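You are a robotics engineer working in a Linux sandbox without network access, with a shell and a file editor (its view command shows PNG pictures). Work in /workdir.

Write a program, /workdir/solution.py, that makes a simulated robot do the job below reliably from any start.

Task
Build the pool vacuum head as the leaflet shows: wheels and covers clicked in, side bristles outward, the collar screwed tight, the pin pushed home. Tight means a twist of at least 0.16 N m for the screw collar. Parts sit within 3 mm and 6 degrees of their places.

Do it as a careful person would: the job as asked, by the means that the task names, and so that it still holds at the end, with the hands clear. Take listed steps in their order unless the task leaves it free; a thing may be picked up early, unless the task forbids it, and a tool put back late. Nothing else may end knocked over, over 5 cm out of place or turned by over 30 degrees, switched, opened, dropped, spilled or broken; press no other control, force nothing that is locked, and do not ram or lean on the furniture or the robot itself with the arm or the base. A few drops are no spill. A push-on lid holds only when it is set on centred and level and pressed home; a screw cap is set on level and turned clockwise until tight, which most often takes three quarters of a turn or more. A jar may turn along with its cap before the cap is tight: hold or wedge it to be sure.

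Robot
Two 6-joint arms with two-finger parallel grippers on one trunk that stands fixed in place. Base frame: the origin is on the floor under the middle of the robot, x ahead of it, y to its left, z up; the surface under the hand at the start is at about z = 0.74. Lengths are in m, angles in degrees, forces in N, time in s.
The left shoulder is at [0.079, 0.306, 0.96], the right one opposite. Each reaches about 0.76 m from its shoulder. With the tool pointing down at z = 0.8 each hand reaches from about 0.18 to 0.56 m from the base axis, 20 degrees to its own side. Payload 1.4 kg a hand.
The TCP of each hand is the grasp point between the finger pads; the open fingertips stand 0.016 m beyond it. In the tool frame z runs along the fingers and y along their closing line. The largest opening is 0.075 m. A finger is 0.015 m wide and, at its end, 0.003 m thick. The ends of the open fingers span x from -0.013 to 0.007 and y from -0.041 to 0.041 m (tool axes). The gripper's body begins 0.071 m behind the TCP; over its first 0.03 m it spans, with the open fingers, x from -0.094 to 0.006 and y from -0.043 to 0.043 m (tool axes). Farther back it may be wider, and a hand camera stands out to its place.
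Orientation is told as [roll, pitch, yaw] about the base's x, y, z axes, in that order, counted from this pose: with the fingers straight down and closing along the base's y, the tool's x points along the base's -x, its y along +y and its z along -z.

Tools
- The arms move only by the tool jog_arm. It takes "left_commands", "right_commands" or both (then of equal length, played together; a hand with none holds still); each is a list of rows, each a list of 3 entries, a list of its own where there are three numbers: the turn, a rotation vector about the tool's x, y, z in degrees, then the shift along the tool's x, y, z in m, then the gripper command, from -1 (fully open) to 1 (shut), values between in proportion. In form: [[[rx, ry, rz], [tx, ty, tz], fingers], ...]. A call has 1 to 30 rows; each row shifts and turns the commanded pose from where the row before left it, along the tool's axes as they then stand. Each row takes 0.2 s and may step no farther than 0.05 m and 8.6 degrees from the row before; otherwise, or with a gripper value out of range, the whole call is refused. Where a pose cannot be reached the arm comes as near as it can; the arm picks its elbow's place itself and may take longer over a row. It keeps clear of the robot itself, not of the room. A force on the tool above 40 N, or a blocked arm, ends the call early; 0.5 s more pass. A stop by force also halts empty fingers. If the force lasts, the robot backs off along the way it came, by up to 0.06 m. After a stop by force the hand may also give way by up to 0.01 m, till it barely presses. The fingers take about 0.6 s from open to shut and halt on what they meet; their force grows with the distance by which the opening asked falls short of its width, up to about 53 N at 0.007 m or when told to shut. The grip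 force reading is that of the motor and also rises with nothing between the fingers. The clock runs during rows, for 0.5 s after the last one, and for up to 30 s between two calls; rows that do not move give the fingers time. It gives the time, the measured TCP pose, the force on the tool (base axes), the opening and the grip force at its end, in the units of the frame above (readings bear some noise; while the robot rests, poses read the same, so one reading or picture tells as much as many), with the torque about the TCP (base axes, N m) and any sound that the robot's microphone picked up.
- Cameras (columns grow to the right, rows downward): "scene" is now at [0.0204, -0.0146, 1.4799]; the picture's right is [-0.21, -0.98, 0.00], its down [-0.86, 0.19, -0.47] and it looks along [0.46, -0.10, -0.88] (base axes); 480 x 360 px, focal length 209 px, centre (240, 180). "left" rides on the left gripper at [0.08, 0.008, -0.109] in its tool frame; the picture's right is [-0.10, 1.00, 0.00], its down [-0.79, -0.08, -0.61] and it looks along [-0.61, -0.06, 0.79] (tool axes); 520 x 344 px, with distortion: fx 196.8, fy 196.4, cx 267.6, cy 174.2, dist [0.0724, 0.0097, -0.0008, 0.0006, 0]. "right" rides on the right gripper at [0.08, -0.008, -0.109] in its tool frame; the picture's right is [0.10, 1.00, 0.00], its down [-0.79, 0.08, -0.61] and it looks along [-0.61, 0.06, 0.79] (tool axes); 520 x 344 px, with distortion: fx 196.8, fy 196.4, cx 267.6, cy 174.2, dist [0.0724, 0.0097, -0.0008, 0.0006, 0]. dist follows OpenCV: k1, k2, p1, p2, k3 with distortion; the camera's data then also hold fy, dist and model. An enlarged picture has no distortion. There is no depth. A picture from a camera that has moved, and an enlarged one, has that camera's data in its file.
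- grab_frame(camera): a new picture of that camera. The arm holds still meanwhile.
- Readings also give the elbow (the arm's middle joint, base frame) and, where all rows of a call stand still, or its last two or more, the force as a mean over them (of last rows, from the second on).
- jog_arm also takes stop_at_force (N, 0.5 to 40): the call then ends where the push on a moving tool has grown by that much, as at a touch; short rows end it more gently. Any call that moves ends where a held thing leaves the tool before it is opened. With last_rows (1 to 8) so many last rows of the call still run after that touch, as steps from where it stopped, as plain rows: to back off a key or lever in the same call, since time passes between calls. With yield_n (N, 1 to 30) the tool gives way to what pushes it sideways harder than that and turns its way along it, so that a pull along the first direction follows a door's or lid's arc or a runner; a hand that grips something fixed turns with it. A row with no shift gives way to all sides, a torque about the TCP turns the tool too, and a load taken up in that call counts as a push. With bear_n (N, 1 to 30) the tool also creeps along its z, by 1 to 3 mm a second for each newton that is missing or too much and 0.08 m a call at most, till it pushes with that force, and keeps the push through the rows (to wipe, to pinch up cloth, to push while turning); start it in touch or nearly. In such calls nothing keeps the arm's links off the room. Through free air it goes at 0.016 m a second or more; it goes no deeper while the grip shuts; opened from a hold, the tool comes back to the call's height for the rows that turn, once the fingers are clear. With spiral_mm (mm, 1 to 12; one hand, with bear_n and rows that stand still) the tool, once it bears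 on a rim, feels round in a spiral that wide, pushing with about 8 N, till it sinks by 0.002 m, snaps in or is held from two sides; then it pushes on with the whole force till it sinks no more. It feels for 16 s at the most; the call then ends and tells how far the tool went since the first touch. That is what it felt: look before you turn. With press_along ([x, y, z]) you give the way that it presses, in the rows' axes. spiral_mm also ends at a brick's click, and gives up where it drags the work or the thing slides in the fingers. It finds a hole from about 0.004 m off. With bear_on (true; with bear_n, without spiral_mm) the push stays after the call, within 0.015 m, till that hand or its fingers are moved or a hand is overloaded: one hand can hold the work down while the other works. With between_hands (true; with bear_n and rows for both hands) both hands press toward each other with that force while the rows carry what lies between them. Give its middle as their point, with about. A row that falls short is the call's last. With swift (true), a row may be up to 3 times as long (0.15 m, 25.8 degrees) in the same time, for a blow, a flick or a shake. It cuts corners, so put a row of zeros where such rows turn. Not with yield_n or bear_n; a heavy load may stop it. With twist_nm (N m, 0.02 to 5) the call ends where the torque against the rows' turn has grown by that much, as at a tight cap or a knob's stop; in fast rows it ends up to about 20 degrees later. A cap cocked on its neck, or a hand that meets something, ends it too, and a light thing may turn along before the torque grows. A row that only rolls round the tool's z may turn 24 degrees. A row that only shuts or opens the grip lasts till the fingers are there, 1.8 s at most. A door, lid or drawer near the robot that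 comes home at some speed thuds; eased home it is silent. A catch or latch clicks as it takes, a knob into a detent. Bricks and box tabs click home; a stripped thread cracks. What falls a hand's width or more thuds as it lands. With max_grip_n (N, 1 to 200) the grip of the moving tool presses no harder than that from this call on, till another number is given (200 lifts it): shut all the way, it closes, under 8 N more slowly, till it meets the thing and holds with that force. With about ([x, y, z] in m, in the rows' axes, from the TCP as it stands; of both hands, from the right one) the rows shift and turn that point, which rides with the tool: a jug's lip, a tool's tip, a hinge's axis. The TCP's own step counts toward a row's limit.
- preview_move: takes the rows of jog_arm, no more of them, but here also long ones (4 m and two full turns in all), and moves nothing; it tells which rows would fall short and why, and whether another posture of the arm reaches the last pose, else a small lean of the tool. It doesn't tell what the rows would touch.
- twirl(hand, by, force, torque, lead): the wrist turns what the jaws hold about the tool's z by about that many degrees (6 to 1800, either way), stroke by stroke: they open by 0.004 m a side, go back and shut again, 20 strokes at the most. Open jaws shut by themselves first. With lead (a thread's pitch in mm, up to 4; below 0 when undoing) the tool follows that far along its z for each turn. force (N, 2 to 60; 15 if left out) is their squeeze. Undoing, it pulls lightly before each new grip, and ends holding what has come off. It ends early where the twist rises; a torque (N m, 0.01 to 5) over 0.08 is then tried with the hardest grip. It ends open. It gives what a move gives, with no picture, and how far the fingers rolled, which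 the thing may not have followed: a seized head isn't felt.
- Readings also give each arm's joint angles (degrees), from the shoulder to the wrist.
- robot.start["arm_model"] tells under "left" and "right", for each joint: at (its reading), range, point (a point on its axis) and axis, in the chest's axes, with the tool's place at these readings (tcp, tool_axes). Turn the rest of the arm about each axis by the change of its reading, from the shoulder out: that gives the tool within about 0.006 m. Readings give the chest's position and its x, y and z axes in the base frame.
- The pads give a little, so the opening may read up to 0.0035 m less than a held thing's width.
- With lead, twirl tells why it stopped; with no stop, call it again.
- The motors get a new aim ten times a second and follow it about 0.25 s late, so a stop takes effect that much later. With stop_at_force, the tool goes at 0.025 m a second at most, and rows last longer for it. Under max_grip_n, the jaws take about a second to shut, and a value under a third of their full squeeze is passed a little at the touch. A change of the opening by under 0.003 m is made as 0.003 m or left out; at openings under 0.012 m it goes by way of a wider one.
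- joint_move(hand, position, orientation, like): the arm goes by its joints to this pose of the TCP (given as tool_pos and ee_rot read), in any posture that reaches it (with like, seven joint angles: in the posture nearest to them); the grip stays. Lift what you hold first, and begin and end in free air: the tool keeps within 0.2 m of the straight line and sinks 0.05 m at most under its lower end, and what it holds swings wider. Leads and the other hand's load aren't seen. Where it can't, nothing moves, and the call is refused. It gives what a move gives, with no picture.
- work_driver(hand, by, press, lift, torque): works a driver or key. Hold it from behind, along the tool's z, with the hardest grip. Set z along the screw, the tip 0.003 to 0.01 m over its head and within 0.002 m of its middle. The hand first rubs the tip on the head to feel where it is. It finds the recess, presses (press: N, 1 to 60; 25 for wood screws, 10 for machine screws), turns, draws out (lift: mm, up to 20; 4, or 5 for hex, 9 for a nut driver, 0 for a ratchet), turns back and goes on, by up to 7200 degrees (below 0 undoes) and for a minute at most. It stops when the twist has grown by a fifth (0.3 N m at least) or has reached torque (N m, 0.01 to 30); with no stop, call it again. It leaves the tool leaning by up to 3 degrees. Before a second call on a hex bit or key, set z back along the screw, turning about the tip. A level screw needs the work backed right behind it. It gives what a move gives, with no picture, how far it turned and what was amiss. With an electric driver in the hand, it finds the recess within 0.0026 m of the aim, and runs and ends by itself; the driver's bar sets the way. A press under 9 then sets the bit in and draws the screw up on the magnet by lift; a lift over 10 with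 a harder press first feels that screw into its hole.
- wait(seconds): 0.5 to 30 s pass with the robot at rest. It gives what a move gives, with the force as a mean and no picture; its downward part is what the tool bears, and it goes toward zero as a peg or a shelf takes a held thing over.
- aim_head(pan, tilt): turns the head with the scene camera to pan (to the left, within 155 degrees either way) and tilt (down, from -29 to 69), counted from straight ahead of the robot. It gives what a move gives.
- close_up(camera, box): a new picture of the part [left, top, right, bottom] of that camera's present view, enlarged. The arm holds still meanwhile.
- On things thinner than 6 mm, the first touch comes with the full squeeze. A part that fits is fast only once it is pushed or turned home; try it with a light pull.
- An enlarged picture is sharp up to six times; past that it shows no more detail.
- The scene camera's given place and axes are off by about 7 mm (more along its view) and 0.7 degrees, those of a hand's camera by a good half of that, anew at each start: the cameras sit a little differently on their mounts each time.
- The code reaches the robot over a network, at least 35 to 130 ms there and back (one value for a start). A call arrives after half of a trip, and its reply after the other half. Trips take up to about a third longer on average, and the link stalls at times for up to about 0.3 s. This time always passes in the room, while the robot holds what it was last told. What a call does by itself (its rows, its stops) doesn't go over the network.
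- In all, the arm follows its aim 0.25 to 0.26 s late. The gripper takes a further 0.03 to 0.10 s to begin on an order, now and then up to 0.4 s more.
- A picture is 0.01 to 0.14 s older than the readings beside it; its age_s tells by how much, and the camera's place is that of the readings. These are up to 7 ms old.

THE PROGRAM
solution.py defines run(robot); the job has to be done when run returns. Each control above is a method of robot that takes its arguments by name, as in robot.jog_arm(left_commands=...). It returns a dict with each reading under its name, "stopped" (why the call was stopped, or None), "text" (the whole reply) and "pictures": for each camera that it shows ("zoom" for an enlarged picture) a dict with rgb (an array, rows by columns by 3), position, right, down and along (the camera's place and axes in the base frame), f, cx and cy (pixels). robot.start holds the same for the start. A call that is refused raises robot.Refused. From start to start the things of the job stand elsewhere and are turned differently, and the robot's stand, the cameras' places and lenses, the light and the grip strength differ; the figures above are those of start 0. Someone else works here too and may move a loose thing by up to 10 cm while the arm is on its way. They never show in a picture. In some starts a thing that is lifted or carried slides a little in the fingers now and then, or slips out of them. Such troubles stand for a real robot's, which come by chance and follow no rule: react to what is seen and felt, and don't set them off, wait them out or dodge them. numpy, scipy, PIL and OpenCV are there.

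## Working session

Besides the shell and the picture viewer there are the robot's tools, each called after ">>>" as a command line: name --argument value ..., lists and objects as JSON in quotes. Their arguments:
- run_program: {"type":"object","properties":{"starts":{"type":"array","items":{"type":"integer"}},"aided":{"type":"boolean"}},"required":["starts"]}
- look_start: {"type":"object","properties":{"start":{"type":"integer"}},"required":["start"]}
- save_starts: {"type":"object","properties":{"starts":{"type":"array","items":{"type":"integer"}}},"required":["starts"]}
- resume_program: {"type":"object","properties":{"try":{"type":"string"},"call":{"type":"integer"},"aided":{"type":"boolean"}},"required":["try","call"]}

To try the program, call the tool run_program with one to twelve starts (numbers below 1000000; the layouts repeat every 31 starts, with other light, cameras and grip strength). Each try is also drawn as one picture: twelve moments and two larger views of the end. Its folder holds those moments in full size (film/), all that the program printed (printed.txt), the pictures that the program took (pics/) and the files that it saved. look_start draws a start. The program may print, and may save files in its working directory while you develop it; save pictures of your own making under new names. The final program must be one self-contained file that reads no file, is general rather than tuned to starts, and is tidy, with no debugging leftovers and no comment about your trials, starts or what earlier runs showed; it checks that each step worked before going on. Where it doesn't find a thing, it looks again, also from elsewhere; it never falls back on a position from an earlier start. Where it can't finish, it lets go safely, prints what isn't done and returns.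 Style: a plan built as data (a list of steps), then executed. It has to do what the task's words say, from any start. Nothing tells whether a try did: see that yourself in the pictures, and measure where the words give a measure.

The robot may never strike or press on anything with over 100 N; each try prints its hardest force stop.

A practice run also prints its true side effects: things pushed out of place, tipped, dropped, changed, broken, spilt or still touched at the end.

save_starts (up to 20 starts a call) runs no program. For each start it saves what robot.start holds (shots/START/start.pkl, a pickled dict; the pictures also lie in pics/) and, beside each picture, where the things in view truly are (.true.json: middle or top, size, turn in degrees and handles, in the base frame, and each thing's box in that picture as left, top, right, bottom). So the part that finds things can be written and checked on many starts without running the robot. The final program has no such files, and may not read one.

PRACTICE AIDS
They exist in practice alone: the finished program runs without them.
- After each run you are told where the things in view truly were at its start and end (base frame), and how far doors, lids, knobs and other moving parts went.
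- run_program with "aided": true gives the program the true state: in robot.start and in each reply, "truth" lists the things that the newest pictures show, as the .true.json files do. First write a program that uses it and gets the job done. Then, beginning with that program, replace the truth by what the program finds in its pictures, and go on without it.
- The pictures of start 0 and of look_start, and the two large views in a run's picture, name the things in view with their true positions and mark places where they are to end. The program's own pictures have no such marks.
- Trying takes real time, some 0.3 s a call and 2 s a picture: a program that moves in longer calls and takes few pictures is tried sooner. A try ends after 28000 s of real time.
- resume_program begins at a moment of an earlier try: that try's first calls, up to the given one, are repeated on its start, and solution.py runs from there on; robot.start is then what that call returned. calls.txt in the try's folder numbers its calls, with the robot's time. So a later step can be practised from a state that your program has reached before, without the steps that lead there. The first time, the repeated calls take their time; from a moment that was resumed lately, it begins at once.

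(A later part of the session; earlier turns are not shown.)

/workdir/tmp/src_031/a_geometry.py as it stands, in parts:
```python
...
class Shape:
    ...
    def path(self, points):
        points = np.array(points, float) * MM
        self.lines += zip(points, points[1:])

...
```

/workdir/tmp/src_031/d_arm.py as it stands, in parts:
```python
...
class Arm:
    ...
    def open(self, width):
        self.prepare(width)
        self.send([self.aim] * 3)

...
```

```bash
cd /workdir; cat src/c_vision.py
```

```text
# ---------------------------------------------------------------- pictures

def ramp(v, lo, hi):
    return np.clip((v - lo) / (hi - lo), 0, 1)


def given_pose(shot):
    axes = np.array([shot['right'], shot['down'], shot['along']]).T
    return pose(shot['position'], Rotation.from_matrix(axes).as_matrix())


class Picture:
    """A picture without distortion, taken from pose T, of things about `distance` away."""

    def __init__(self, shot, T, distance):
        self.rgb, self.f, self.T, self.distance = shot['rgb'], shot['f'], T, distance
        self.centre = np.array([shot['cx'], shot['cy']]) - 0.5
        self.size = np.array(self.rgb.shape[1::-1])
        self.image = cv2.GaussianBlur(self.rgb.astype(np.float32), (0, 0), 0.7)
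        self.maps = {}

    def pixels(self, C):
        return C[..., :2] / np.maximum(C[..., 2:], 1e-3) * self.f + self.centre

    def project(self, P):
        return self.pixels(apply(inv(self.T), P))

    def rays(self, u):
        return np.concatenate([(u - self.centre) / self.f, np.ones_like(u[..., :1])], -1) @ self.T[:3, :3].T

    def on_plane(self, u, point, normal=UP):
        rays = self.rays(u)
        return self.T[:3, 3] + rays * (np.dot(point - self.T[:3, 3], normal) / (rays @ normal))[..., None]

    def ground(self, z):
        """For every pixel, the point at that height which it shows; far away where it looks over it."""
        rays = self.rays(np.dstack(np.meshgrid(*(np.arange(n, dtype=float) for n in self.size))))
        return self.T[:3, 3] + rays * ((z - self.T[2, 3]) / np.minimum(rays[..., 2:], -0.01))

    def scale(self, point):
        """Pixels to the metre at that point."""
        return self.f / max(0.08, self.T[:3, 2] @ (point - self.T[:3, 3]))

    def grain(self):
        """Two maps that tell the direction of edges: cosine and sine of twice its angle, faded where there is none."""
        if 'grain' not in self.maps:
            soft = cv2.GaussianBlur(np.sqrt(self.image + 4) * 16, (0, 0), 0.9)
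            gx, gy = cv2.Sobel(soft, -1, 1, 0) / 8, cv2.Sobel(soft, -1, 0, 1) / 8
            xx, yy, xy = (gx * gx).sum(2), (gy * gy).sum(2), (gx * gy).sum(2)
            self.maps['grain'] = (xx - yy) / (xx + yy + 30), 2 * xy / (xx + yy + 30)
        return self.maps['grain']

    def tone(self, name):
        """How well each pixel has the named colour (0 to 1), taking the table around it as a neutral grey."""
        if name not in self.maps:
            if 'relative' not in self.maps:
                small = cv2.resize(self.rgb, None, fx=0.125, fy=0.125, interpolation=cv2.INTER_AREA)
                plain = (np.ptp(small, axis=2) < 0.22 * small.max(2)) & (small.max(2) > 70)
                small[~plain] = np.median(small[plain], 0) if plain.any() else 150
                ground = cv2.medianBlur(small, min(99, int(0.008 * self.f / self.distance) * 2 + 1))
                ground = cv2.resize(cv2.blur(ground.astype(np.float32), (3, 3)), tuple(self.size))
                r, g, b = cv2.split(np.log(self.image + 10) - np.log(ground + 10))
                self.maps['relative'] = g, r - g, g - b
            self.maps[name] = TONES[name](*self.maps['relative']).astype(np.float32)
        return self.maps[name]

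    def cover(self, shape, T):
        """The pixels that the shape's solids cover."""
        mask = np.zeros(self.rgb.shape[:2], np.uint8)
        for corners in shape.corners:
            u = np.clip(self.project(apply(T, corners)), -4000, 4000)
            cv2.fillConvexPoly(mask, cv2.convexHull(np.round(u * 16).astype(np.int32)), 1, shift=4)
        return mask


def neutral(red, yellow):
    return ramp(np.hypot(red, yellow), 0.35, 0.2)


def deck_blue(light, red, yellow):
    return ramp(-red - yellow, 0.7, 1.0) * ramp(light, -1.5, -1.0)


TONES = {
    'blue': lambda light, red, yellow: ramp(-red - yellow, 0.35, 0.7),
    'navy': lambda light, red, yellow: ramp(-red - yellow, 0.35, 0.6) * (1 - deck_blue(light, red, yellow)),
    'yellow': lambda light, red, yellow: ramp(yellow - red, 0.3, 0.55) * ramp(red, 0.6, 0.45) * ramp(yellow, 0, 0.3),
    'orange': lambda light, red, yellow: ramp(red, 0.38, 0.55) * ramp(yellow - 0.5 * red, -0.1, 0.1),
    'red': lambda light, red, yellow: ramp(red, 0.5, 0.8) * ramp(yellow - 0.5 * red, 0.1, -0.1),
    'card': lambda light, red, yellow: ramp(red + yellow, 0.3, 0.5) * ramp(red, 0.6, 0.45) * ramp(yellow, 1.0, 0.8),
    'white': lambda light, red, yellow: ramp(light, 0.03, 0.25) * neutral(red, yellow),
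    'grey': lambda light, red, yellow: ramp(-red - yellow, 0.025, 0.065) * neutral(red, yellow) * ramp(light, -1.4, -1),
    'dark': lambda light, red, yellow: (ramp(-light - 2 * yellow, 0.3, 0.7) * ramp(red, 0.5, 0.3)
                                        * (1 - deck_blue(light, red, yellow))),
}


def in_view(shape, T, P, pic, others):
    """The indices of those of the shape's points P that the picture shows."""
    C = apply(inv(pic.T) @ T, P)
    u = pic.pixels(C)
    i = np.flatnonzero((C[:, 2] > 0.02) & (u > 3).all(1) & (u < pic.size - 4).all(1))
    for other, at in others:
        i = i[~other.hides(apply(inv(at) @ T, P[i]), apply(inv(at), pic.T[:3, 3]), 0.6 * MM)]
    return i[~shape.hides(P[i], apply(inv(T), pic.T[:3, 3]))]


def visible(shape, T, pic, others=(), gap=5):
    """Edge points of the shape at T that the picture shows, gap pixels apart: points, pixels and normals there."""
    P, tangent = shape.samples(apply(inv(T), pic.T[:3, 3]), gap / pic.scale(T[:3, 3]))
    i, M = in_view(shape, T, P, pic, others), inv(pic.T) @ T
    C = apply(M, P)
    u = pic.pixels(C)
    t = (pic.pixels(C[i] + 1e-4 * tangent[i] @ M[:3, :3].T) - u[i]) * C[i, 2:] / (1e-4 * pic.f)
    length = np.linalg.norm(t, axis=1)
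    keep = length > 0.2
    return P[i[keep]], u[i[keep]], t[keep, ::-1] * [-1, 1] / length[keep, None]


def read(image, u):
    return image[tuple(np.clip(np.round(u).astype(int), 0, np.array(image.shape[1::-1]) - 1).T[::-1])]


def window_sum(image, u, weights, reach):
    """For every shift within reach, the weighted sum of the image at the shifted pixels u."""
    if not len(u):
        return np.zeros((2 * reach + 1, 2 * reach + 1), np.float32)
    u = np.round(u).astype(int)
    lo, hi = u.min(0), u.max(0) + 1
    kernel = np.zeros((hi - lo)[::-1], np.float32)
    np.add.at(kernel, tuple((u - lo).T[::-1]), weights)
    patch = cv2.warpAffine(image, np.float32([[1, 0, reach - lo[0]], [0, 1, reach - lo[1]]]),
                           tuple(hi - lo + 2 * reach), flags=cv2.INTER_NEAREST)
    return cv2.matchTemplate(patch, kernel, cv2.TM_CCORR)


def likeness(shape, tone, T, pic, others=(), reach=0):
    """For every shift within reach: how well the shape's edges, and the colour at its outline, suit the picture."""
    _, u, n = visible(shape, T, pic, others, 3)
    if len(u) < 8:
        return np.zeros((2, 2 * reach + 1, 2 * reach + 1))
    cos, sin = pic.grain()
    edges = (window_sum(cos, u, n[:, 0] ** 2 - n[:, 1] ** 2, reach) + window_sum(sin, u, 2 * n[:, 0] * n[:, 1], reach))
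    mask = pic.cover(shape, T)
    inward = read(mask, u + 2 * n).astype(np.float32) - read(mask, u - 2 * n)
    colour = window_sum(pic.tone(tone), np.r_[u + 2 * n, u - 2 * n], np.r_[inward, -inward], reach)
    return np.array([edges / len(u), colour / max(8, abs(inward).sum())])


def search(shape, tone, guesses, pic, others, reach, normal=UP):
    """Slides each guessed pose by up to reach (m) in the plane of that normal; gives (score, pose), best first."""
    found = []
    for T in guesses:
        pixels = int(np.ceil(reach * pic.scale(T[:3, 3])))
        fall = np.linspace(-1, 1, 2 * pixels + 1) ** 2
        score = likeness(shape, tone, T, pic, others, pixels).sum(0) - 0.04 * (fall + fall[:, None])
        shift = np.array(np.unravel_index(score.argmax(), score.shape)[::-1]) - pixels
        seen = visible(shape, T, pic, (), 12)[0]
        middle = apply(T, seen.mean(0)) if len(seen) else T[:3, 3]
        found.append((score.max(), shifted(T, pic.on_plane(pic.project(middle) + shift, middle, normal) - middle)))
    return sorted(found, key=lambda f: -f[0])


def search_views(kind, point, pics, others, reach):
    """The poses, within reach of the point and above the table, that suit several pictures best at once."""
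    places, found = point + grid(*[np.linspace(-reach, reach, 25)] * 3), []
    shifts = [pic.project(places) - pic.project(point) for pic in pics]
    for R in kind.tumbles():
        scores = -50 * np.maximum(0, kind.lying(R, 0, 0, -3 * MM)[2, 3] - places[:, 2])
        for pic, shift in zip(pics, shifts):
            pixels = int(abs(shift).max()) + 1
            image = likeness(kind.shape, kind.tone, pose(point, R), pic, others, pixels).sum(0)
            scores += read(cv2.blur(cv2.dilate(image, np.ones((3, 3))), (3, 3)), shift + pixels)
        found.append((scores.max(), pose(places[scores.argmax()], R)))
    return [T for _, T in sorted(found, key=lambda f: -f[0])]


def edge_marks(image, u, n, reach):
    """The strongest steps of colour along the normals n: their offsets in pixels and their strengths."""
    along = np.arange(-reach - 2, reach + 3, dtype=np.float32)
    steps = []
    for side in (-1.5, 0, 1.5):
        xy = ((u + side * n[:, ::-1] * [1, -1])[:, None] + along[:, None] * n[:, None]).astype(np.float32)
        v = cv2.remap(image, xy, None, cv2.INTER_LINEAR, borderMode=cv2.BORDER_REPLICATE).reshape(*xy.shape[:2], -1)
        steps.append((v[:, 2:] - v[:, :-2]) * 4 / np.sqrt(v.mean(1, keepdims=True) + 4))
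    m = np.linalg.norm(sum(steps) / 3, axis=2) - 0.5 * np.linalg.norm(steps[0] - steps[2], axis=2)
    a, b, c = m[:, :-2], m[:, 1:-1], m[:, 2:]
    peak = np.where((b > a) & (b >= c) & (b > 1.6), b, 0)
    place = along[2:-2] + np.clip(0.5 * (a - c) / np.minimum(a - 2 * b + c, -1e-6), -0.5, 0.5)
    best = np.argsort(-peak * np.exp(-0.5 * (along[2:-2] / reach) ** 2), axis=1)[:, :4]
    return np.take_along_axis(place, best, 1), np.take_along_axis(peak, best, 1)


def choose_marks(residual, strength, sigma):
    """For each edge point the mark that suits it best: its residual and its weight."""
    weight = strength / (strength + 5) * np.exp(-0.5 * (residual / sigma) ** 2)
    best = weight.argmax(1)[:, None]
    return np.take_along_axis(residual, best, 1)[:, 0], np.take_along_axis(weight, best, 1)[:, 0]


def slopes(pic, T, P, n):
    """The pixels of the shape's points P, and how a shift and a turn of the shape move them along their normals."""
    arms = P @ T[:3, :3].T
    C = apply(inv(pic.T), arms + T[:3, 3])
    g = np.c_[n, -(n * C[:, :2]).sum(1) / C[:, 2]] * (pic.f / C[:, 2:]) @ pic.T[:3, :3].T
    return pic.pixels(C), np.c_[g, np.cross(arms, g)]


def belief(shift, turn, R=np.eye(3)):
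    """The information matrix of a pose that is known to so many mm and degrees along and about the axes R."""
    A = np.kron(np.eye(2), R)
    return A @ np.diag(np.r_[np.ones(3) * shift * MM, np.ones(3) * turn * DEG] ** -2) @ A.T


class Outline:
    """The edges of a shape that some pictures show from about the pose T; with a tone, its silhouette in that tone."""

    def __init__(self, shape, T, pics, others=(), tone=None, gap=5):
        self.views = []
        for pic in pics:
            P, u, n = visible(shape, T, pic, others, gap)
            if tone and len(P):
                mask = pic.cover(shape, T)
                outer = read(mask, u + 2 * n) != read(mask, u - 2 * n)
                P, n = P[outer], n[outer]
            if len(P):
                self.views.append((pic, pic.tone(tone) * 80 + 20 if tone else pic.image, P, n))

    def best(self, starts, info, step, margin, prior=None):
        """The best fit from these starts, and from hops of `step` mm as long as they better it by the margin."""
        best = (starts[0], -1.0)
        for _ in range(5):
            found = max((self.fit(T, info, (3, 1.5, 0.8), prior) for T in starts), key=lambda f: f[1])
            if found[1] < best[1] + margin:
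                break
            best, starts = found, [shifted(found[0], d * step * MM) for d in np.r_[np.eye(3), -np.eye(3)]]
        return best

    def fit(self, T, info, reaches, prior=None):
        """Moves the shape till its edges lie on those of the pictures, which are sought within the reaches (mm)
        in turn. Gives the pose and how well it fits (0 to 1)."""
        prior, quality = T if prior is None else prior, 0.0
        for reach in reaches if self.views else ():
            marks = []
            for pic, image, P, n in self.views:
                u, pixels = pic.project(apply(T, P)), max(2, round(reach * MM * pic.scale(apply(T, P.mean(0)))))
                marks.append((pic, P, u, n, pixels, *edge_marks(image, u, n, pixels)))
            for share in np.geomspace(0.6, 0.25, 5):
                H, b, weights = info.copy(), info @ offset(T, prior), []
                for pic, P, u, n, pixels, place, strength in marks:
                    now, J = slopes(pic, T, P, n)
                    sigma = max(0.7, share * pixels)
                    residual, weight = choose_marks(place - ((now - u) * n).sum(1)[:, None], strength, sigma)
                    k = weight / (2 * sigma) ** 2
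                    H += (J.T * k) @ J
                    b += J.T @ (k * residual)
                    weights.append(weight)
                T = moved(T, np.linalg.solve(H, b))
            quality = np.concatenate(weights).sum() / max(30, sum(map(len, weights)))
        return T, float(quality)


def fit(shape, T, pics, info, others=(), reaches=(3, 1.2, 0.5), prior=None, tone=None):
    """Fits the shape to the pictures, or to a tone in them; what it shows of itself is found anew halfway."""
    prior, half = T if prior is None else prior, (len(reaches) + 1) // 2
    for part in filter(None, (reaches[:half], reaches[half:])):
        T, quality = Outline(shape, T, pics, others, tone).fit(T, info, part, prior)
    return T, quality


def measure(shape, T, pics, info, others, prior=None):
    """Fits the shape to the pictures from about T, taking care not to settle on a neighbouring edge."""
    prior = T if prior is None else prior
    T = Outline(shape, T, pics, others).best([T], info, 2.5, 0.04, prior)[0]
    return fit(shape, T, pics, info, others, (1.2, 0.6), prior)


def measure_part(kind, T, pic, info, others, prior):
    """The same for a part. The fork's legs have their edges in like places when it is turned a little."""
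    best = measure(kind.shape, T, [pic], info, others, prior)
    for R in spins('z', (-12, 12)) * (kind is FORK):
        found = measure(kind.shape, T @ pose(R=R), [pic], info, others, prior @ pose(R=R))
        best = found if found[1] > best[1] + 0.04 else best
    return best


def blobs(pic, kind, free, count):
    """The pixels in the free part of the picture at which patches of the kind's tone stand out most."""
    size = (0.05 if kind is DECK else 0.008) * pic.f / pic.distance
    tone = pic.tone(kind.tone) + (0.7 * pic.tone('dark') if kind.tone == 'white' else 0)
    tone = cv2.medianBlur(tone, 5)
    if kind is not DECK:
        tone = cv2.morphologyEx(tone, cv2.MORPH_TOPHAT, np.ones((int(9 * size),) * 2))
    tone = cv2.GaussianBlur(tone * free, (0, 0), size)
    rows, columns = np.nonzero((tone > 0.1) & (tone == cv2.dilate(tone, np.ones((int(size * 2) * 2 + 1,) * 2))))
    peaks = []
    for u in np.c_[columns, rows][np.argsort(-tone[rows, columns])].astype(float):
        if len(peaks) < count and all(norm(u - other) > 2.5 * size for other in peaks):
            peaks.append(u)
    return peaks


def bristliness(T, pic, others):
    """How well a brush at T suits the picture in where it is navy or striped, and where plain."""
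    total = 0.0
    for row, bristly in BRUSH_ROWS:
        u = pic.project(apply(T, row[in_view(BRUSH.shape, T, row, pic, others)]))
        if len(u) > 8:
            stripes = np.median(abs(np.diff(np.log(read(pic.image, u).mean(1) + 10))))
            seen = max(ramp(stripes, 0.06, 0.12), read(pic.tone('navy'), u).mean())
            total += len(u) / len(row) * (seen - 0.5 if bristly else -seen)
    return total / 4


def one_sidedness(shape, T, pic, others):
    """Up to 1 where only the shape's edges of one direction are in the picture, as when it is laid along a seam."""
    _, u, n = visible(shape, T, pic, others, 3)
    cos, sin = pic.grain()
    shown = read(cos, u) * (n[:, 0] ** 2 - n[:, 1] ** 2) + read(sin, u) * 2 * n[:, 0] * n[:, 1]
    return ramp(eigvalsh((n.T * shown) @ n, n.T @ n + 1e-6 * np.eye(2))[0], 0.27, 0.08)


def rating(kind, T, quality, pic, others):
    """How plainly the picture shows the thing at T: by the fit, the edges, the outline's colour and the inside's."""
    edges, outline = likeness(kind.shape, kind.tone, T, pic, others).ravel()
    inside = cv2.mean(pic.tone(kind.tone), pic.cover(kind.shape, T))[0]
    return float(quality + edges + 0.5 * outline + 0.5 * inside - 0.6 * one_sidedness(kind.shape, T, pic, others)
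                 + (kind is BRUSH and bristliness(T, pic, others)))


def match(kind, guesses, pic, others, reach, tries=3, info=belief((6, 6, 2), (1, 1, 10))):
    """The best poses of a thing that lies within reach of one of the guesses: (rating, pose), best first."""
    found = []
    for _, T in search(kind.shape, kind.tone, guesses, pic, others, reach)[:tries]:
        T, quality = fit(kind.shape, T, [pic], info, others, (5, 3, 2))
        found.append((rating(kind, T, quality, pic, others), T))
    return sorted(found, key=lambda f: -f[0])


def share_seen(shape, T, pic, others):
    """The share of the shape's edges that neither other things nor the picture's border cut off."""
    eye = apply(inv(T), pic.T[:3, 3])
    points = shape.samples(eye, 4 / pic.scale(T[:3, 3]))[0]
    return len(visible(shape, T, pic, others, 4)[0]) / max(1, (~shape.hides(points, eye)).sum())


def mosaic(robot):
    """The scene camera's view of the table, enlarged piece by piece and matched in brightness."""
    robot.aim_head(pan=0, tilt=60)
    whole = robot.grab_frame(camera='scene')['pictures']['scene']['rgb'].astype(np.float32)
    height, width = whole.shape[0] // 4, whole.shape[1] // 4
    shots, tiles = [], []
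    for top, left in grid(np.arange(2) * height + whole.shape[0] * 5 // 18, np.arange(4) * width).tolist():
        shots.append(robot.close_up(camera='scene', box=[left, top, left + width, top + height])['pictures']['zoom'])
        small = cv2.resize(shots[-1]['rgb'], (width, height), interpolation=cv2.INTER_AREA)
        gain = np.median((whole[top:top + height, left:left + width] + 5) / (small + 5.0), (0, 1))
        tiles.append(np.clip(shots[-1]['rgb'] * gain, 0, 255).astype(np.uint8))
    shot = dict(shots[0], rgb=np.vstack([np.hstack(tiles[:4]), np.hstack(tiles[4:])]))
    return Picture(shot, given_pose(shot), (shot['position'][2] - TABLE) * 1.15)
```

```bash
cd /workdir; cat runs/032_start256/pics/2041_zoom.json | head -c 900; echo; python - <<'EOF'
import os,re
for s,(a,b) in {256:(690,830),251:(380,415),266:(380,422)}.items():
    L=[l.split() for l in open(f'runs/032_start{s}/calls.txt')]
    print(s,' '.join(f"{l[0]}:{l[1]}{'P' if l[3]=='close_up' else l[3][:2]}" for l in L[a:b]))
EOF
cat tools/mont.py
```

```text
{"position": [0.4583, -0.1558, 0.9107], "right": [-0.9934, -0.1141, -0.015], "down": [-0.099, 0.781, 0.6167], "along": [-0.0586, 0.614, -0.7871], "f": 441.8, "cx": 261.3, "cy": 197.4, "age_s": 0.027}
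256 691:1140.2jo 692:1140.2P 693:1140.3P 694:1141.2jo 695:1148.0jo 696:1149.9jo 697:1150.0P 698:1150.0P 699:1163.8jo 700:1169.6jo 701:1172.4jo 702:1172.5P 703:1172.6P 704:1176.7jo 705:1176.7P 706:1178.8jo 707:1178.9P 708:1181.2jo 709:1183.2jo 710:1183.3P 711:1187.0jo 712:1191.0jo 713:1194.4jo 714:1194.5P 715:1196.5jo 716:1197.7jo 717:1199.1jo 718:1201.4jo 719:1202.4jo 720:1207.9jo 721:1207.9P 722:1208.2P 723:1210.6jo 724:1210.7P 725:1212.8jo 726:1212.9P 727:1215.2jo 728:1217.2jo 729:1217.2P 730:1224.0jo 731:1225.0jo 732:1225.7jo 733:1225.8P 734:1225.9P 735:1228.3jo 736:1228.4P 737:1228.4P 738:1230.1jo 739:1231.5jo 740:1232.8jo 741:1232.9P 742:1234.5jo 743:1235.8jo 744:1237.2jo 745:1238.5jo 746:1239.9jo 747:1241.3jo 748:1243.4jo 749:1243.5P 750:1245.1jo 751:1246.2jo 752:1246.2P 753:1247.8jo 754:1249.2jo 755:1250.5jo 756:1251.9jo 757:1253.2jo 758:1254.6jo 759:1256.0jo 760:1257.3jo 761:1257.4P 762:1259.0jo 763:1260.4jo 764:1261.7jo 765:1263.1jo 766:1264.5jo 767:1266.4jo 768:1266.5P 769:1268.1jo 770:1269.0jo 771:1269.1P 772:1270.7jo 773:1272.1jo 774:1273.4jo 775:1273.5P 776:1275.1jo 777:1276.5jo 778:1277.8jo 779:1280.1jo 780:1280.2P 781:1281.7jo 782:1282.7jo 783:1282.8P 784:1284.4jo 785:1285.7jo 786:1287.1jo 787:1288.5jo 788:1289.9jo 789:1289.9P 790:1292.3jo 791:1292.4P 792:1294.0jo 793:1294.9jo 794:1295.0P 795:1296.6jo 796:1297.9jo 797:1299.3jo 798:1300.7jo 799:1302.1jo 800:1303.4jo 801:1304.8jo 802:1306.2jo 803:1307.5jo 804:1307.6P 805:1310.0jo 806:1310.1P 807:1311.7jo 808:1312.7jo 809:1312.7P 810:1314.3jo 811:1315.7jo 812:1315.8P 813:1317.3jo 814:1318.7jo 815:1320.9jo 816:1320.9P 817:1322.5jo 818:1323.5jo 819:1323.5P 820:1325.1jo 821:1326.5jo 822:1327.8jo 823:1329.2jo 824:1330.6jo 825:1332.0jo 826:1333.3jo 827:1334.7jo 828:1336.0jo 829:1336.1P 830:1337.7jo
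251 381:673.5P 382:678.6jo 383:680.7jo 384:686.5jo 385:688.8jo 386:688.9P 387:689.0P 388:694.0jo 389:696.2jo 390:701.4jo 391:703.6jo 392:703.7P 393:703.8P 394:708.8jo 395:710.9jo 396:716.8jo 397:719.0jo 398:719.1P 399:719.1P 400:724.1jo 401:726.3jo 402:731.9jo 403:734.1jo 404:734.1P 405:734.2P 406:739.1jo 407:741.3jo 408:747.1jo 409:749.3jo 410:749.4P 411:749.4P 412:754.5jo 413:756.9jo 414:763.5jo 415:766.1jo
266 381:646.6P 382:646.9P 383:655.8jo 384:658.0jo 385:664.0jo 386:666.2jo 387:666.3P 388:666.4P 389:675.3jo 390:677.7jo 391:683.9jo 392:686.1jo 393:686.2P 394:686.3P 395:695.4jo 396:697.6jo 397:703.7jo 398:706.0jo 399:706.0P 400:706.2P 401:715.1jo 402:717.3jo 403:721.8jo 404:724.1jo 405:724.1P 406:724.2P 407:733.3jo 408:735.5jo 409:741.4jo 410:743.7jo 411:743.7P 412:743.8P 413:752.8jo 414:755.0jo 415:761.0jo 416:763.3jo 417:763.3P 418:763.5P 419:772.2jo 420:774.4jo 421:781.0jo 422:782.6jo
import sys
from PIL import Image
out=sys.argv[1]; cols=int(sys.argv[2]); sc=float(sys.argv[3]); fs=sys.argv[4:]
ims=[Image.open(f).convert('RGB') for f in fs]
ims=[i.resize((int(i.width*sc),int(i.height*sc)),Image.LANCZOS) for i in ims]
w=max(i.width for i in ims);h=max(i.height for i in ims)
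rows=(len(ims)+cols-1)//cols
M=Image.new('RGB',(w*cols,h*rows))
for k,i in enumerate(ims): M.paste(i,((k%cols)*w,(k//cols)*h))
M.save(out)
```

```bash
cd /workdir; P=runs/032_start256/pics; python tools/mont.py tmp/m.png 3 0.9 $(for n in 692 693 697 698 702 703 707 710 714 722 724 729; do ls $P/${n}_zoom.png; done); python - <<'EOF'
for s,(a,b) in {256:(655,692),251:(225,300),266:(255,330)}.items():
    L=[l.split() for l in open(f'runs/032_start{s}/calls.txt')]
    print(s,' '.join(f"{l[0]}:{float(l[1]):.0f}{'P' if l[3]=='close_up' else l[3][:5].replace('jog_a','')}" for l in L[a:b]))
EOF
```

```text
256 656:1072 657:1073 658:1075 659:1077joint 660:1081 661:1086 662:1090 663:1090P 664:1090P 665:1092 666:1092P 667:1095 668:1095P 669:1096 670:1098 671:1099 672:1100 673:1102 674:1104 675:1104P 676:1108 677:1109joint 678:1110 679:1112 680:1113joint 681:1116 682:1121 683:1124 684:1124P 685:1128joint 686:1130 687:1130P 688:1130P 689:1131joint 690:1138 691:1140 692:1140P
251 226:426 227:426P 228:429 229:431 230:433 231:438 232:440 233:440joint 234:440P 235:440P 236:444 237:444P 238:444P 239:446 240:447 241:449 242:449P 243:451 244:452 245:454 246:456 247:457 248:458 249:461 250:461P 251:462 252:463 253:463P 254:465 255:466 256:469 257:469P 258:471 259:472 260:473 261:476 262:476P 263:478 264:478P 265:480 266:482 267:483 268:484 269:487 270:492joint 271:496 272:496P 273:497P 274:499joint 275:505 276:505P 277:506P 278:509 279:509P 280:512 281:512P 282:514 283:516 284:516P 285:521 286:522joint 287:522P 288:522P 289:525 290:525P 291:525P 292:527 293:529 294:529P 295:531 296:532 297:533 298:535 299:536 300:538
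266 256:442 257:442P 258:447 259:448joint 260:448P 261:448P 262:451 263:451P 264:451P 265:453 266:455 267:456P 268:457 269:459 270:461 271:461P 272:463 273:464 274:465 275:467 276:469 277:469P 278:471 279:472P 280:474 281:475 282:477 283:478 284:480 285:482joint 286:486 287:486P 288:486P 289:489 290:489P 291:491 292:491P 293:494 294:496 295:496P 296:498 297:505 298:506joint 299:506P 300:506P 301:508 302:508P 303:508P 304:510 305:513 306:513P 307:514 308:515 309:515P 310:517 311:518 312:521 313:521P 314:523 315:524 316:525 317:528 318:528P 319:528P 320:530joint 321:532 322:537 323:540 324:540P 325:540P 326:542 327:542P 328:544 329:544P 330:546ls: cannot access 'runs/032_start256/pics/692_zoom.png': No such file or directory
ls: cannot access 'runs/032_start256/pics/693_zoom.png': No such file or directory
ls: cannot access 'runs/032_start256/pics/697_zoom.png': No such file or directory
ls: cannot access 'runs/032_start256/pics/698_zoom.png': No such file or directory
ls: cannot access 'runs/032_start256/pics/703_zoom.png': No such file or directory
ls: cannot access 'runs/032_start256/pics/707_zoom.png': No such file or directory
ls: cannot access 'runs/032_start256/pics/710_zoom.png': No such file or directory
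ls: cannot access 'runs/032_start256/pics/714_zoom.png': No such file or directory
ls: cannot access 'runs/032_start256/pics/722_zoom.png': No such file or directory
ls: cannot access 'runs/032_start256/pics/724_zoom.png': No such file or directory
ls: cannot access 'runs/032_start256/pics/729_zoom.png': No such file or directory
```

View /workdir/tmp/m.png

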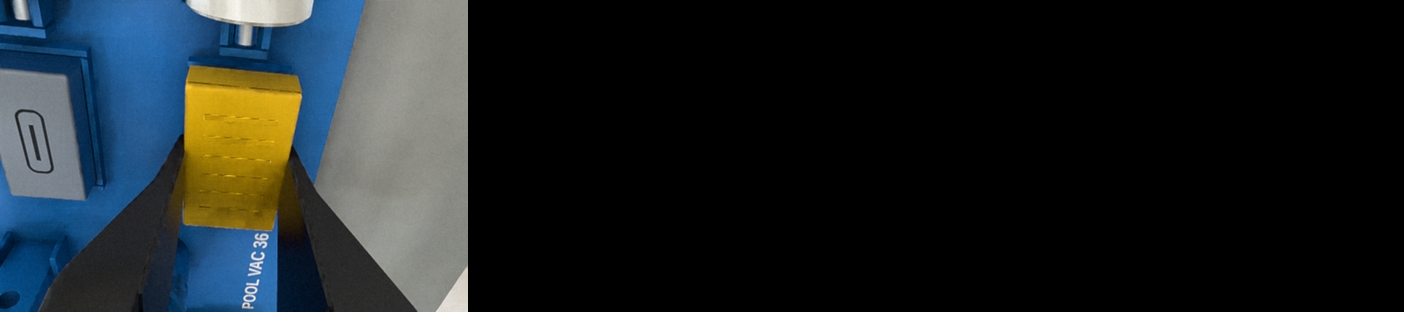

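```bash
cd /workdir; cat > tools/pm.py <<'EOF'
import glob,os,sys
def pics(run):
    calls=[l.split() for l in open(f'/workdir/runs/{run}/calls.txt')]
    cs=[(int(l[0]),float(l[1])) for l in calls if l[3]=='close_up']
    fs=sorted(glob.glob(f'/workdir/runs/{run}/pics/*_zoom.png'),key=lambda f:int(os.path.basename(f).split('_')[0]))
    assert len(cs)==len(fs),(len(cs),len(fs))
    return {c:f for (c,t),f in zip(cs,fs)}
if __name__=='__main__':
    m=pics(sys.argv[1]); print(' '.join(m[int(a)] for a in sys.argv[2:]))
EOF
python tools/pm.py 032_start256 684 687 688 692 693 697 698 702 703 707 714 724 && python tools/mont.py tmp/m.png 3 0.9 $(python tools/pm.py 032_start256 684 687 688 692 693 697 698 702 703 707 714 724)
```

```text
/workdir/runs/032_start256/pics/736_zoom.png /workdir/runs/032_start256/pics/739_zoom.png /workdir/runs/032_start256/pics/740_zoom.png /workdir/runs/032_start256/pics/744_zoom.png /workdir/runs/032_start256/pics/745_zoom.png /workdir/runs/032_start256/pics/750_zoom.png /workdir/runs/032_start256/pics/751_zoom.png /workdir/runs/032_start256/pics/755_zoom.png /workdir/runs/032_start256/pics/756_zoom.png /workdir/runs/032_start256/pics/760_zoom.png /workdir/runs/032_start256/pics/767_zoom.png /workdir/runs/032_start256/pics/778_zoom.png
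```

View /workdir/tmp/m.png

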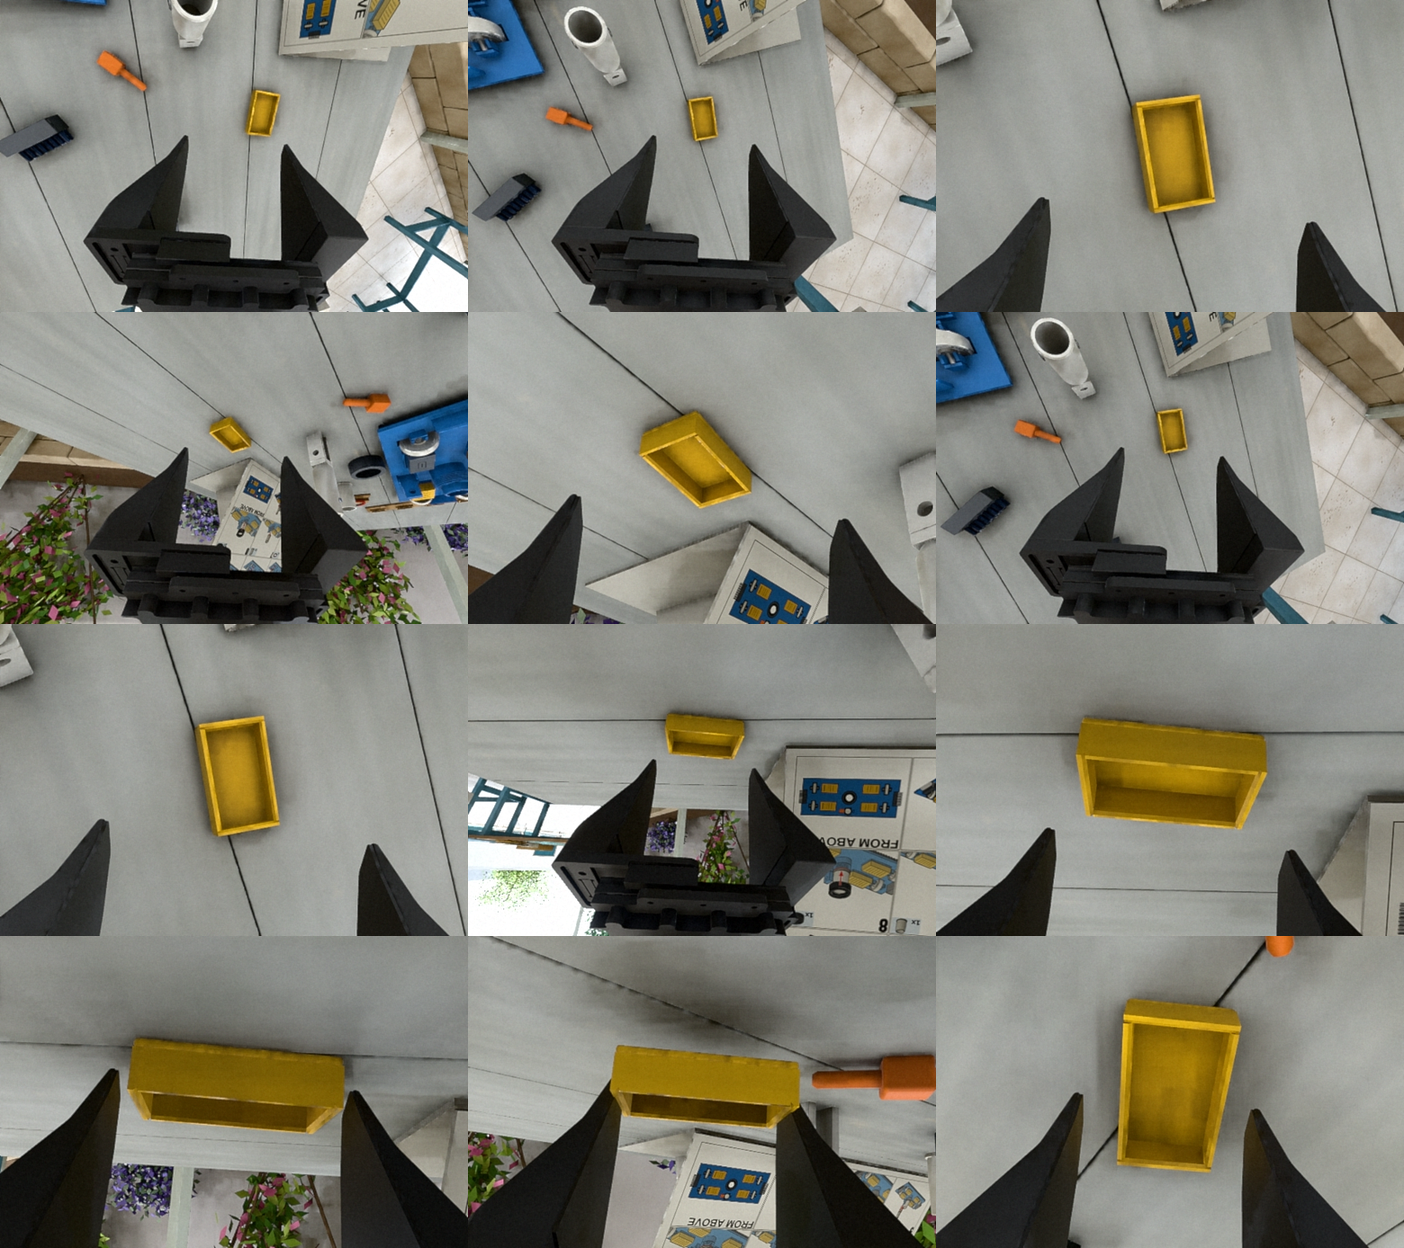

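```bash
cd /workdir; python tools/mont.py tmp/m.png 3 0.9 $(python tools/pm.py 032_start251 264 272 273 276 277 284) $(python tools/pm.py 032_start266 279 287 288 313 318 319); python - <<'EOF'
for s,(a,b) in {251:(298,345),266:(328,372)}.items():
    L=[l.split() for l in open(f'runs/032_start{s}/calls.txt')]
    print(s,' '.join(f"{l[0]}:{float(l[1]):.0f}{'P' if l[3]=='close_up' else l[3][:5].replace('jog_a','')}" for l in L[a:b]))
EOF
cat dev/st.py; sed -n 1,80p dev/devlog.py 2>/dev/null || ls dev src tools; cat tools/build.py
```

```text
251 299:536 300:538 301:538P 302:540 303:541 304:543 305:544 306:545 307:548 308:548P 309:549 310:550 311:550P 312:552 313:553P 314:555 315:556 316:558 317:559 318:561 319:563joint 320:566 321:567P 322:567P 323:569 324:569P 325:572 326:572P 327:574 328:576 329:576P 330:578 331:585 332:586 333:587joint 334:587P 335:587P 336:590 337:590P 338:590P 339:592 340:593 341:594 342:596 343:597 344:598 345:600
266 329:544P 330:546 331:548 332:549 333:551 334:552 335:553 336:556 337:558 338:558P 339:560 340:566 341:567 342:568joint 343:568P 344:568P 345:571 346:571P 347:571P 348:574 349:574P 350:574P 351:576 352:577 353:579 354:579P 355:581 356:582 357:582P 358:584 359:586 360:587 361:589 362:589P 363:589P 364:591 365:594 366:600joint 367:606 368:608 369:608P 370:608P 371:617 372:619
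from lib2 import *
import lib2
class Rb:
    class Refused(Exception): pass
def load(run,name):
    S=pickle.load(open(f'../runs/{run}/state/{name}.pkl','rb')); st=S['start']; r=Rb()
    r.start=dict(st,pictures={k:dict(v,rgb=np.zeros(v['rgb'],np.uint8)) for k,v in st['pictures'].items()})
    w=Job(r)
    for a,s in zip(w.arms,S['arms']):
        for k in ('aim','q','mount','fingers','load','opening','strain'): setattr(a,k,s[k])
        a.calibration.use(s['cal']); a.calibration.views=s['views']
        if a.side==S['arm']: w.arm=a
    b=w.bench; b.deck,b.middle=S['deck'],S['middle']; b.loose=[Thing(KINDS[n],T) for n,T in S['loose']]; b.fitted=[Thing(KINDS[n],T) for n,T in S['fitted']]
    return w
dev:
base.py
draw.py
f1.py
full.py
g1.py
g10.py
g11.py
g12.py
g13.py
g14.py
g15.py
g2.py
g3.py
g4.py
g5.py
g6.py
g7.py
g8.py
g9.py
geofit.py
geofit2.py
h1.py
h10.py
h11.py
h12.py
h13.py
h2.py
h3.py
h4.py
h5.py
h6.py
h7.py
h8.py
h9.py
hooks.py
i1.py
i2.py
i3.py
i4.py
i5.py
i6.py
j1.py
j2.py
j3.py
j4.py
j5.py
j6.py
k1.py
k10.py
k2.py
k3.py
k4.py
k5.py
k6.py
k7.py
k8.py
k9.py
l1.py
l2.py
l3.py
l4.py
lib.py
lib2.py
m1.py
m2.py
main1.py
main2.py
mock.py
mockd.py
mockx.py
mv.py
n1.py
n2.py
n3.py
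n4.py
n5.py
n6.py
n7.py
n8.py
o1.py
p1.py
p2.py
p3.py
p4.py
p5.py
parts.py
probe1.py
q1.py
q2.py
q3.py
q4.py
q5.py
q6.py
q7.py
q8.py
r1.py
s1.py
s10.py
s2.py
s3.py
s4.py
s5.py
s6.py
s7.py
s8.py
s9.py
shapes.py
st.py
t1.py
t2.py
v1.py
v2.py
v3.py
v4.py
vis.py
x1.py
x17.py
x18.py
x19.py
x2.py
x20.py
x21.py
x22.py
x24.py
x25.py
x3.py
x4.py
x5.py
x6.py
x_nudge.py
x_scene.py

src:
a_geometry.py
b_models.py
c_vision.py
d_arm.py
e_bench.py
f_plan.py
g_job.py
h_steps.py

tools:
build.py
ed.py
lg.sh
mont.py
mv.py
ov.sh
pk.py
pm.py
smoke.py
"""build.py [main file] [state.pkl]: development build; build.py final: the clean one."""
import sys,glob,os,base64,re
os.chdir('/workdir')
src=''.join(open(f).read() for f in sorted(glob.glob('src/*.py')))
if sys.argv[1]=='final':
    src=''.join(l for l in src.splitlines(True) if not l.rstrip().endswith('# DEV'))
else:
    src+=open('dev/hooks.py').read()
    if len(sys.argv)>2: src+='STATE = pickle.loads(__import__("base64").b64decode(%r))\n'%base64.b64encode(open(sys.argv[2],'rb').read())
    src+=open(sys.argv[1]).read()
open('solution.py','w').write(src); compile(src,'solution.py','exec'); print(len(src.splitlines()),'lines')
```

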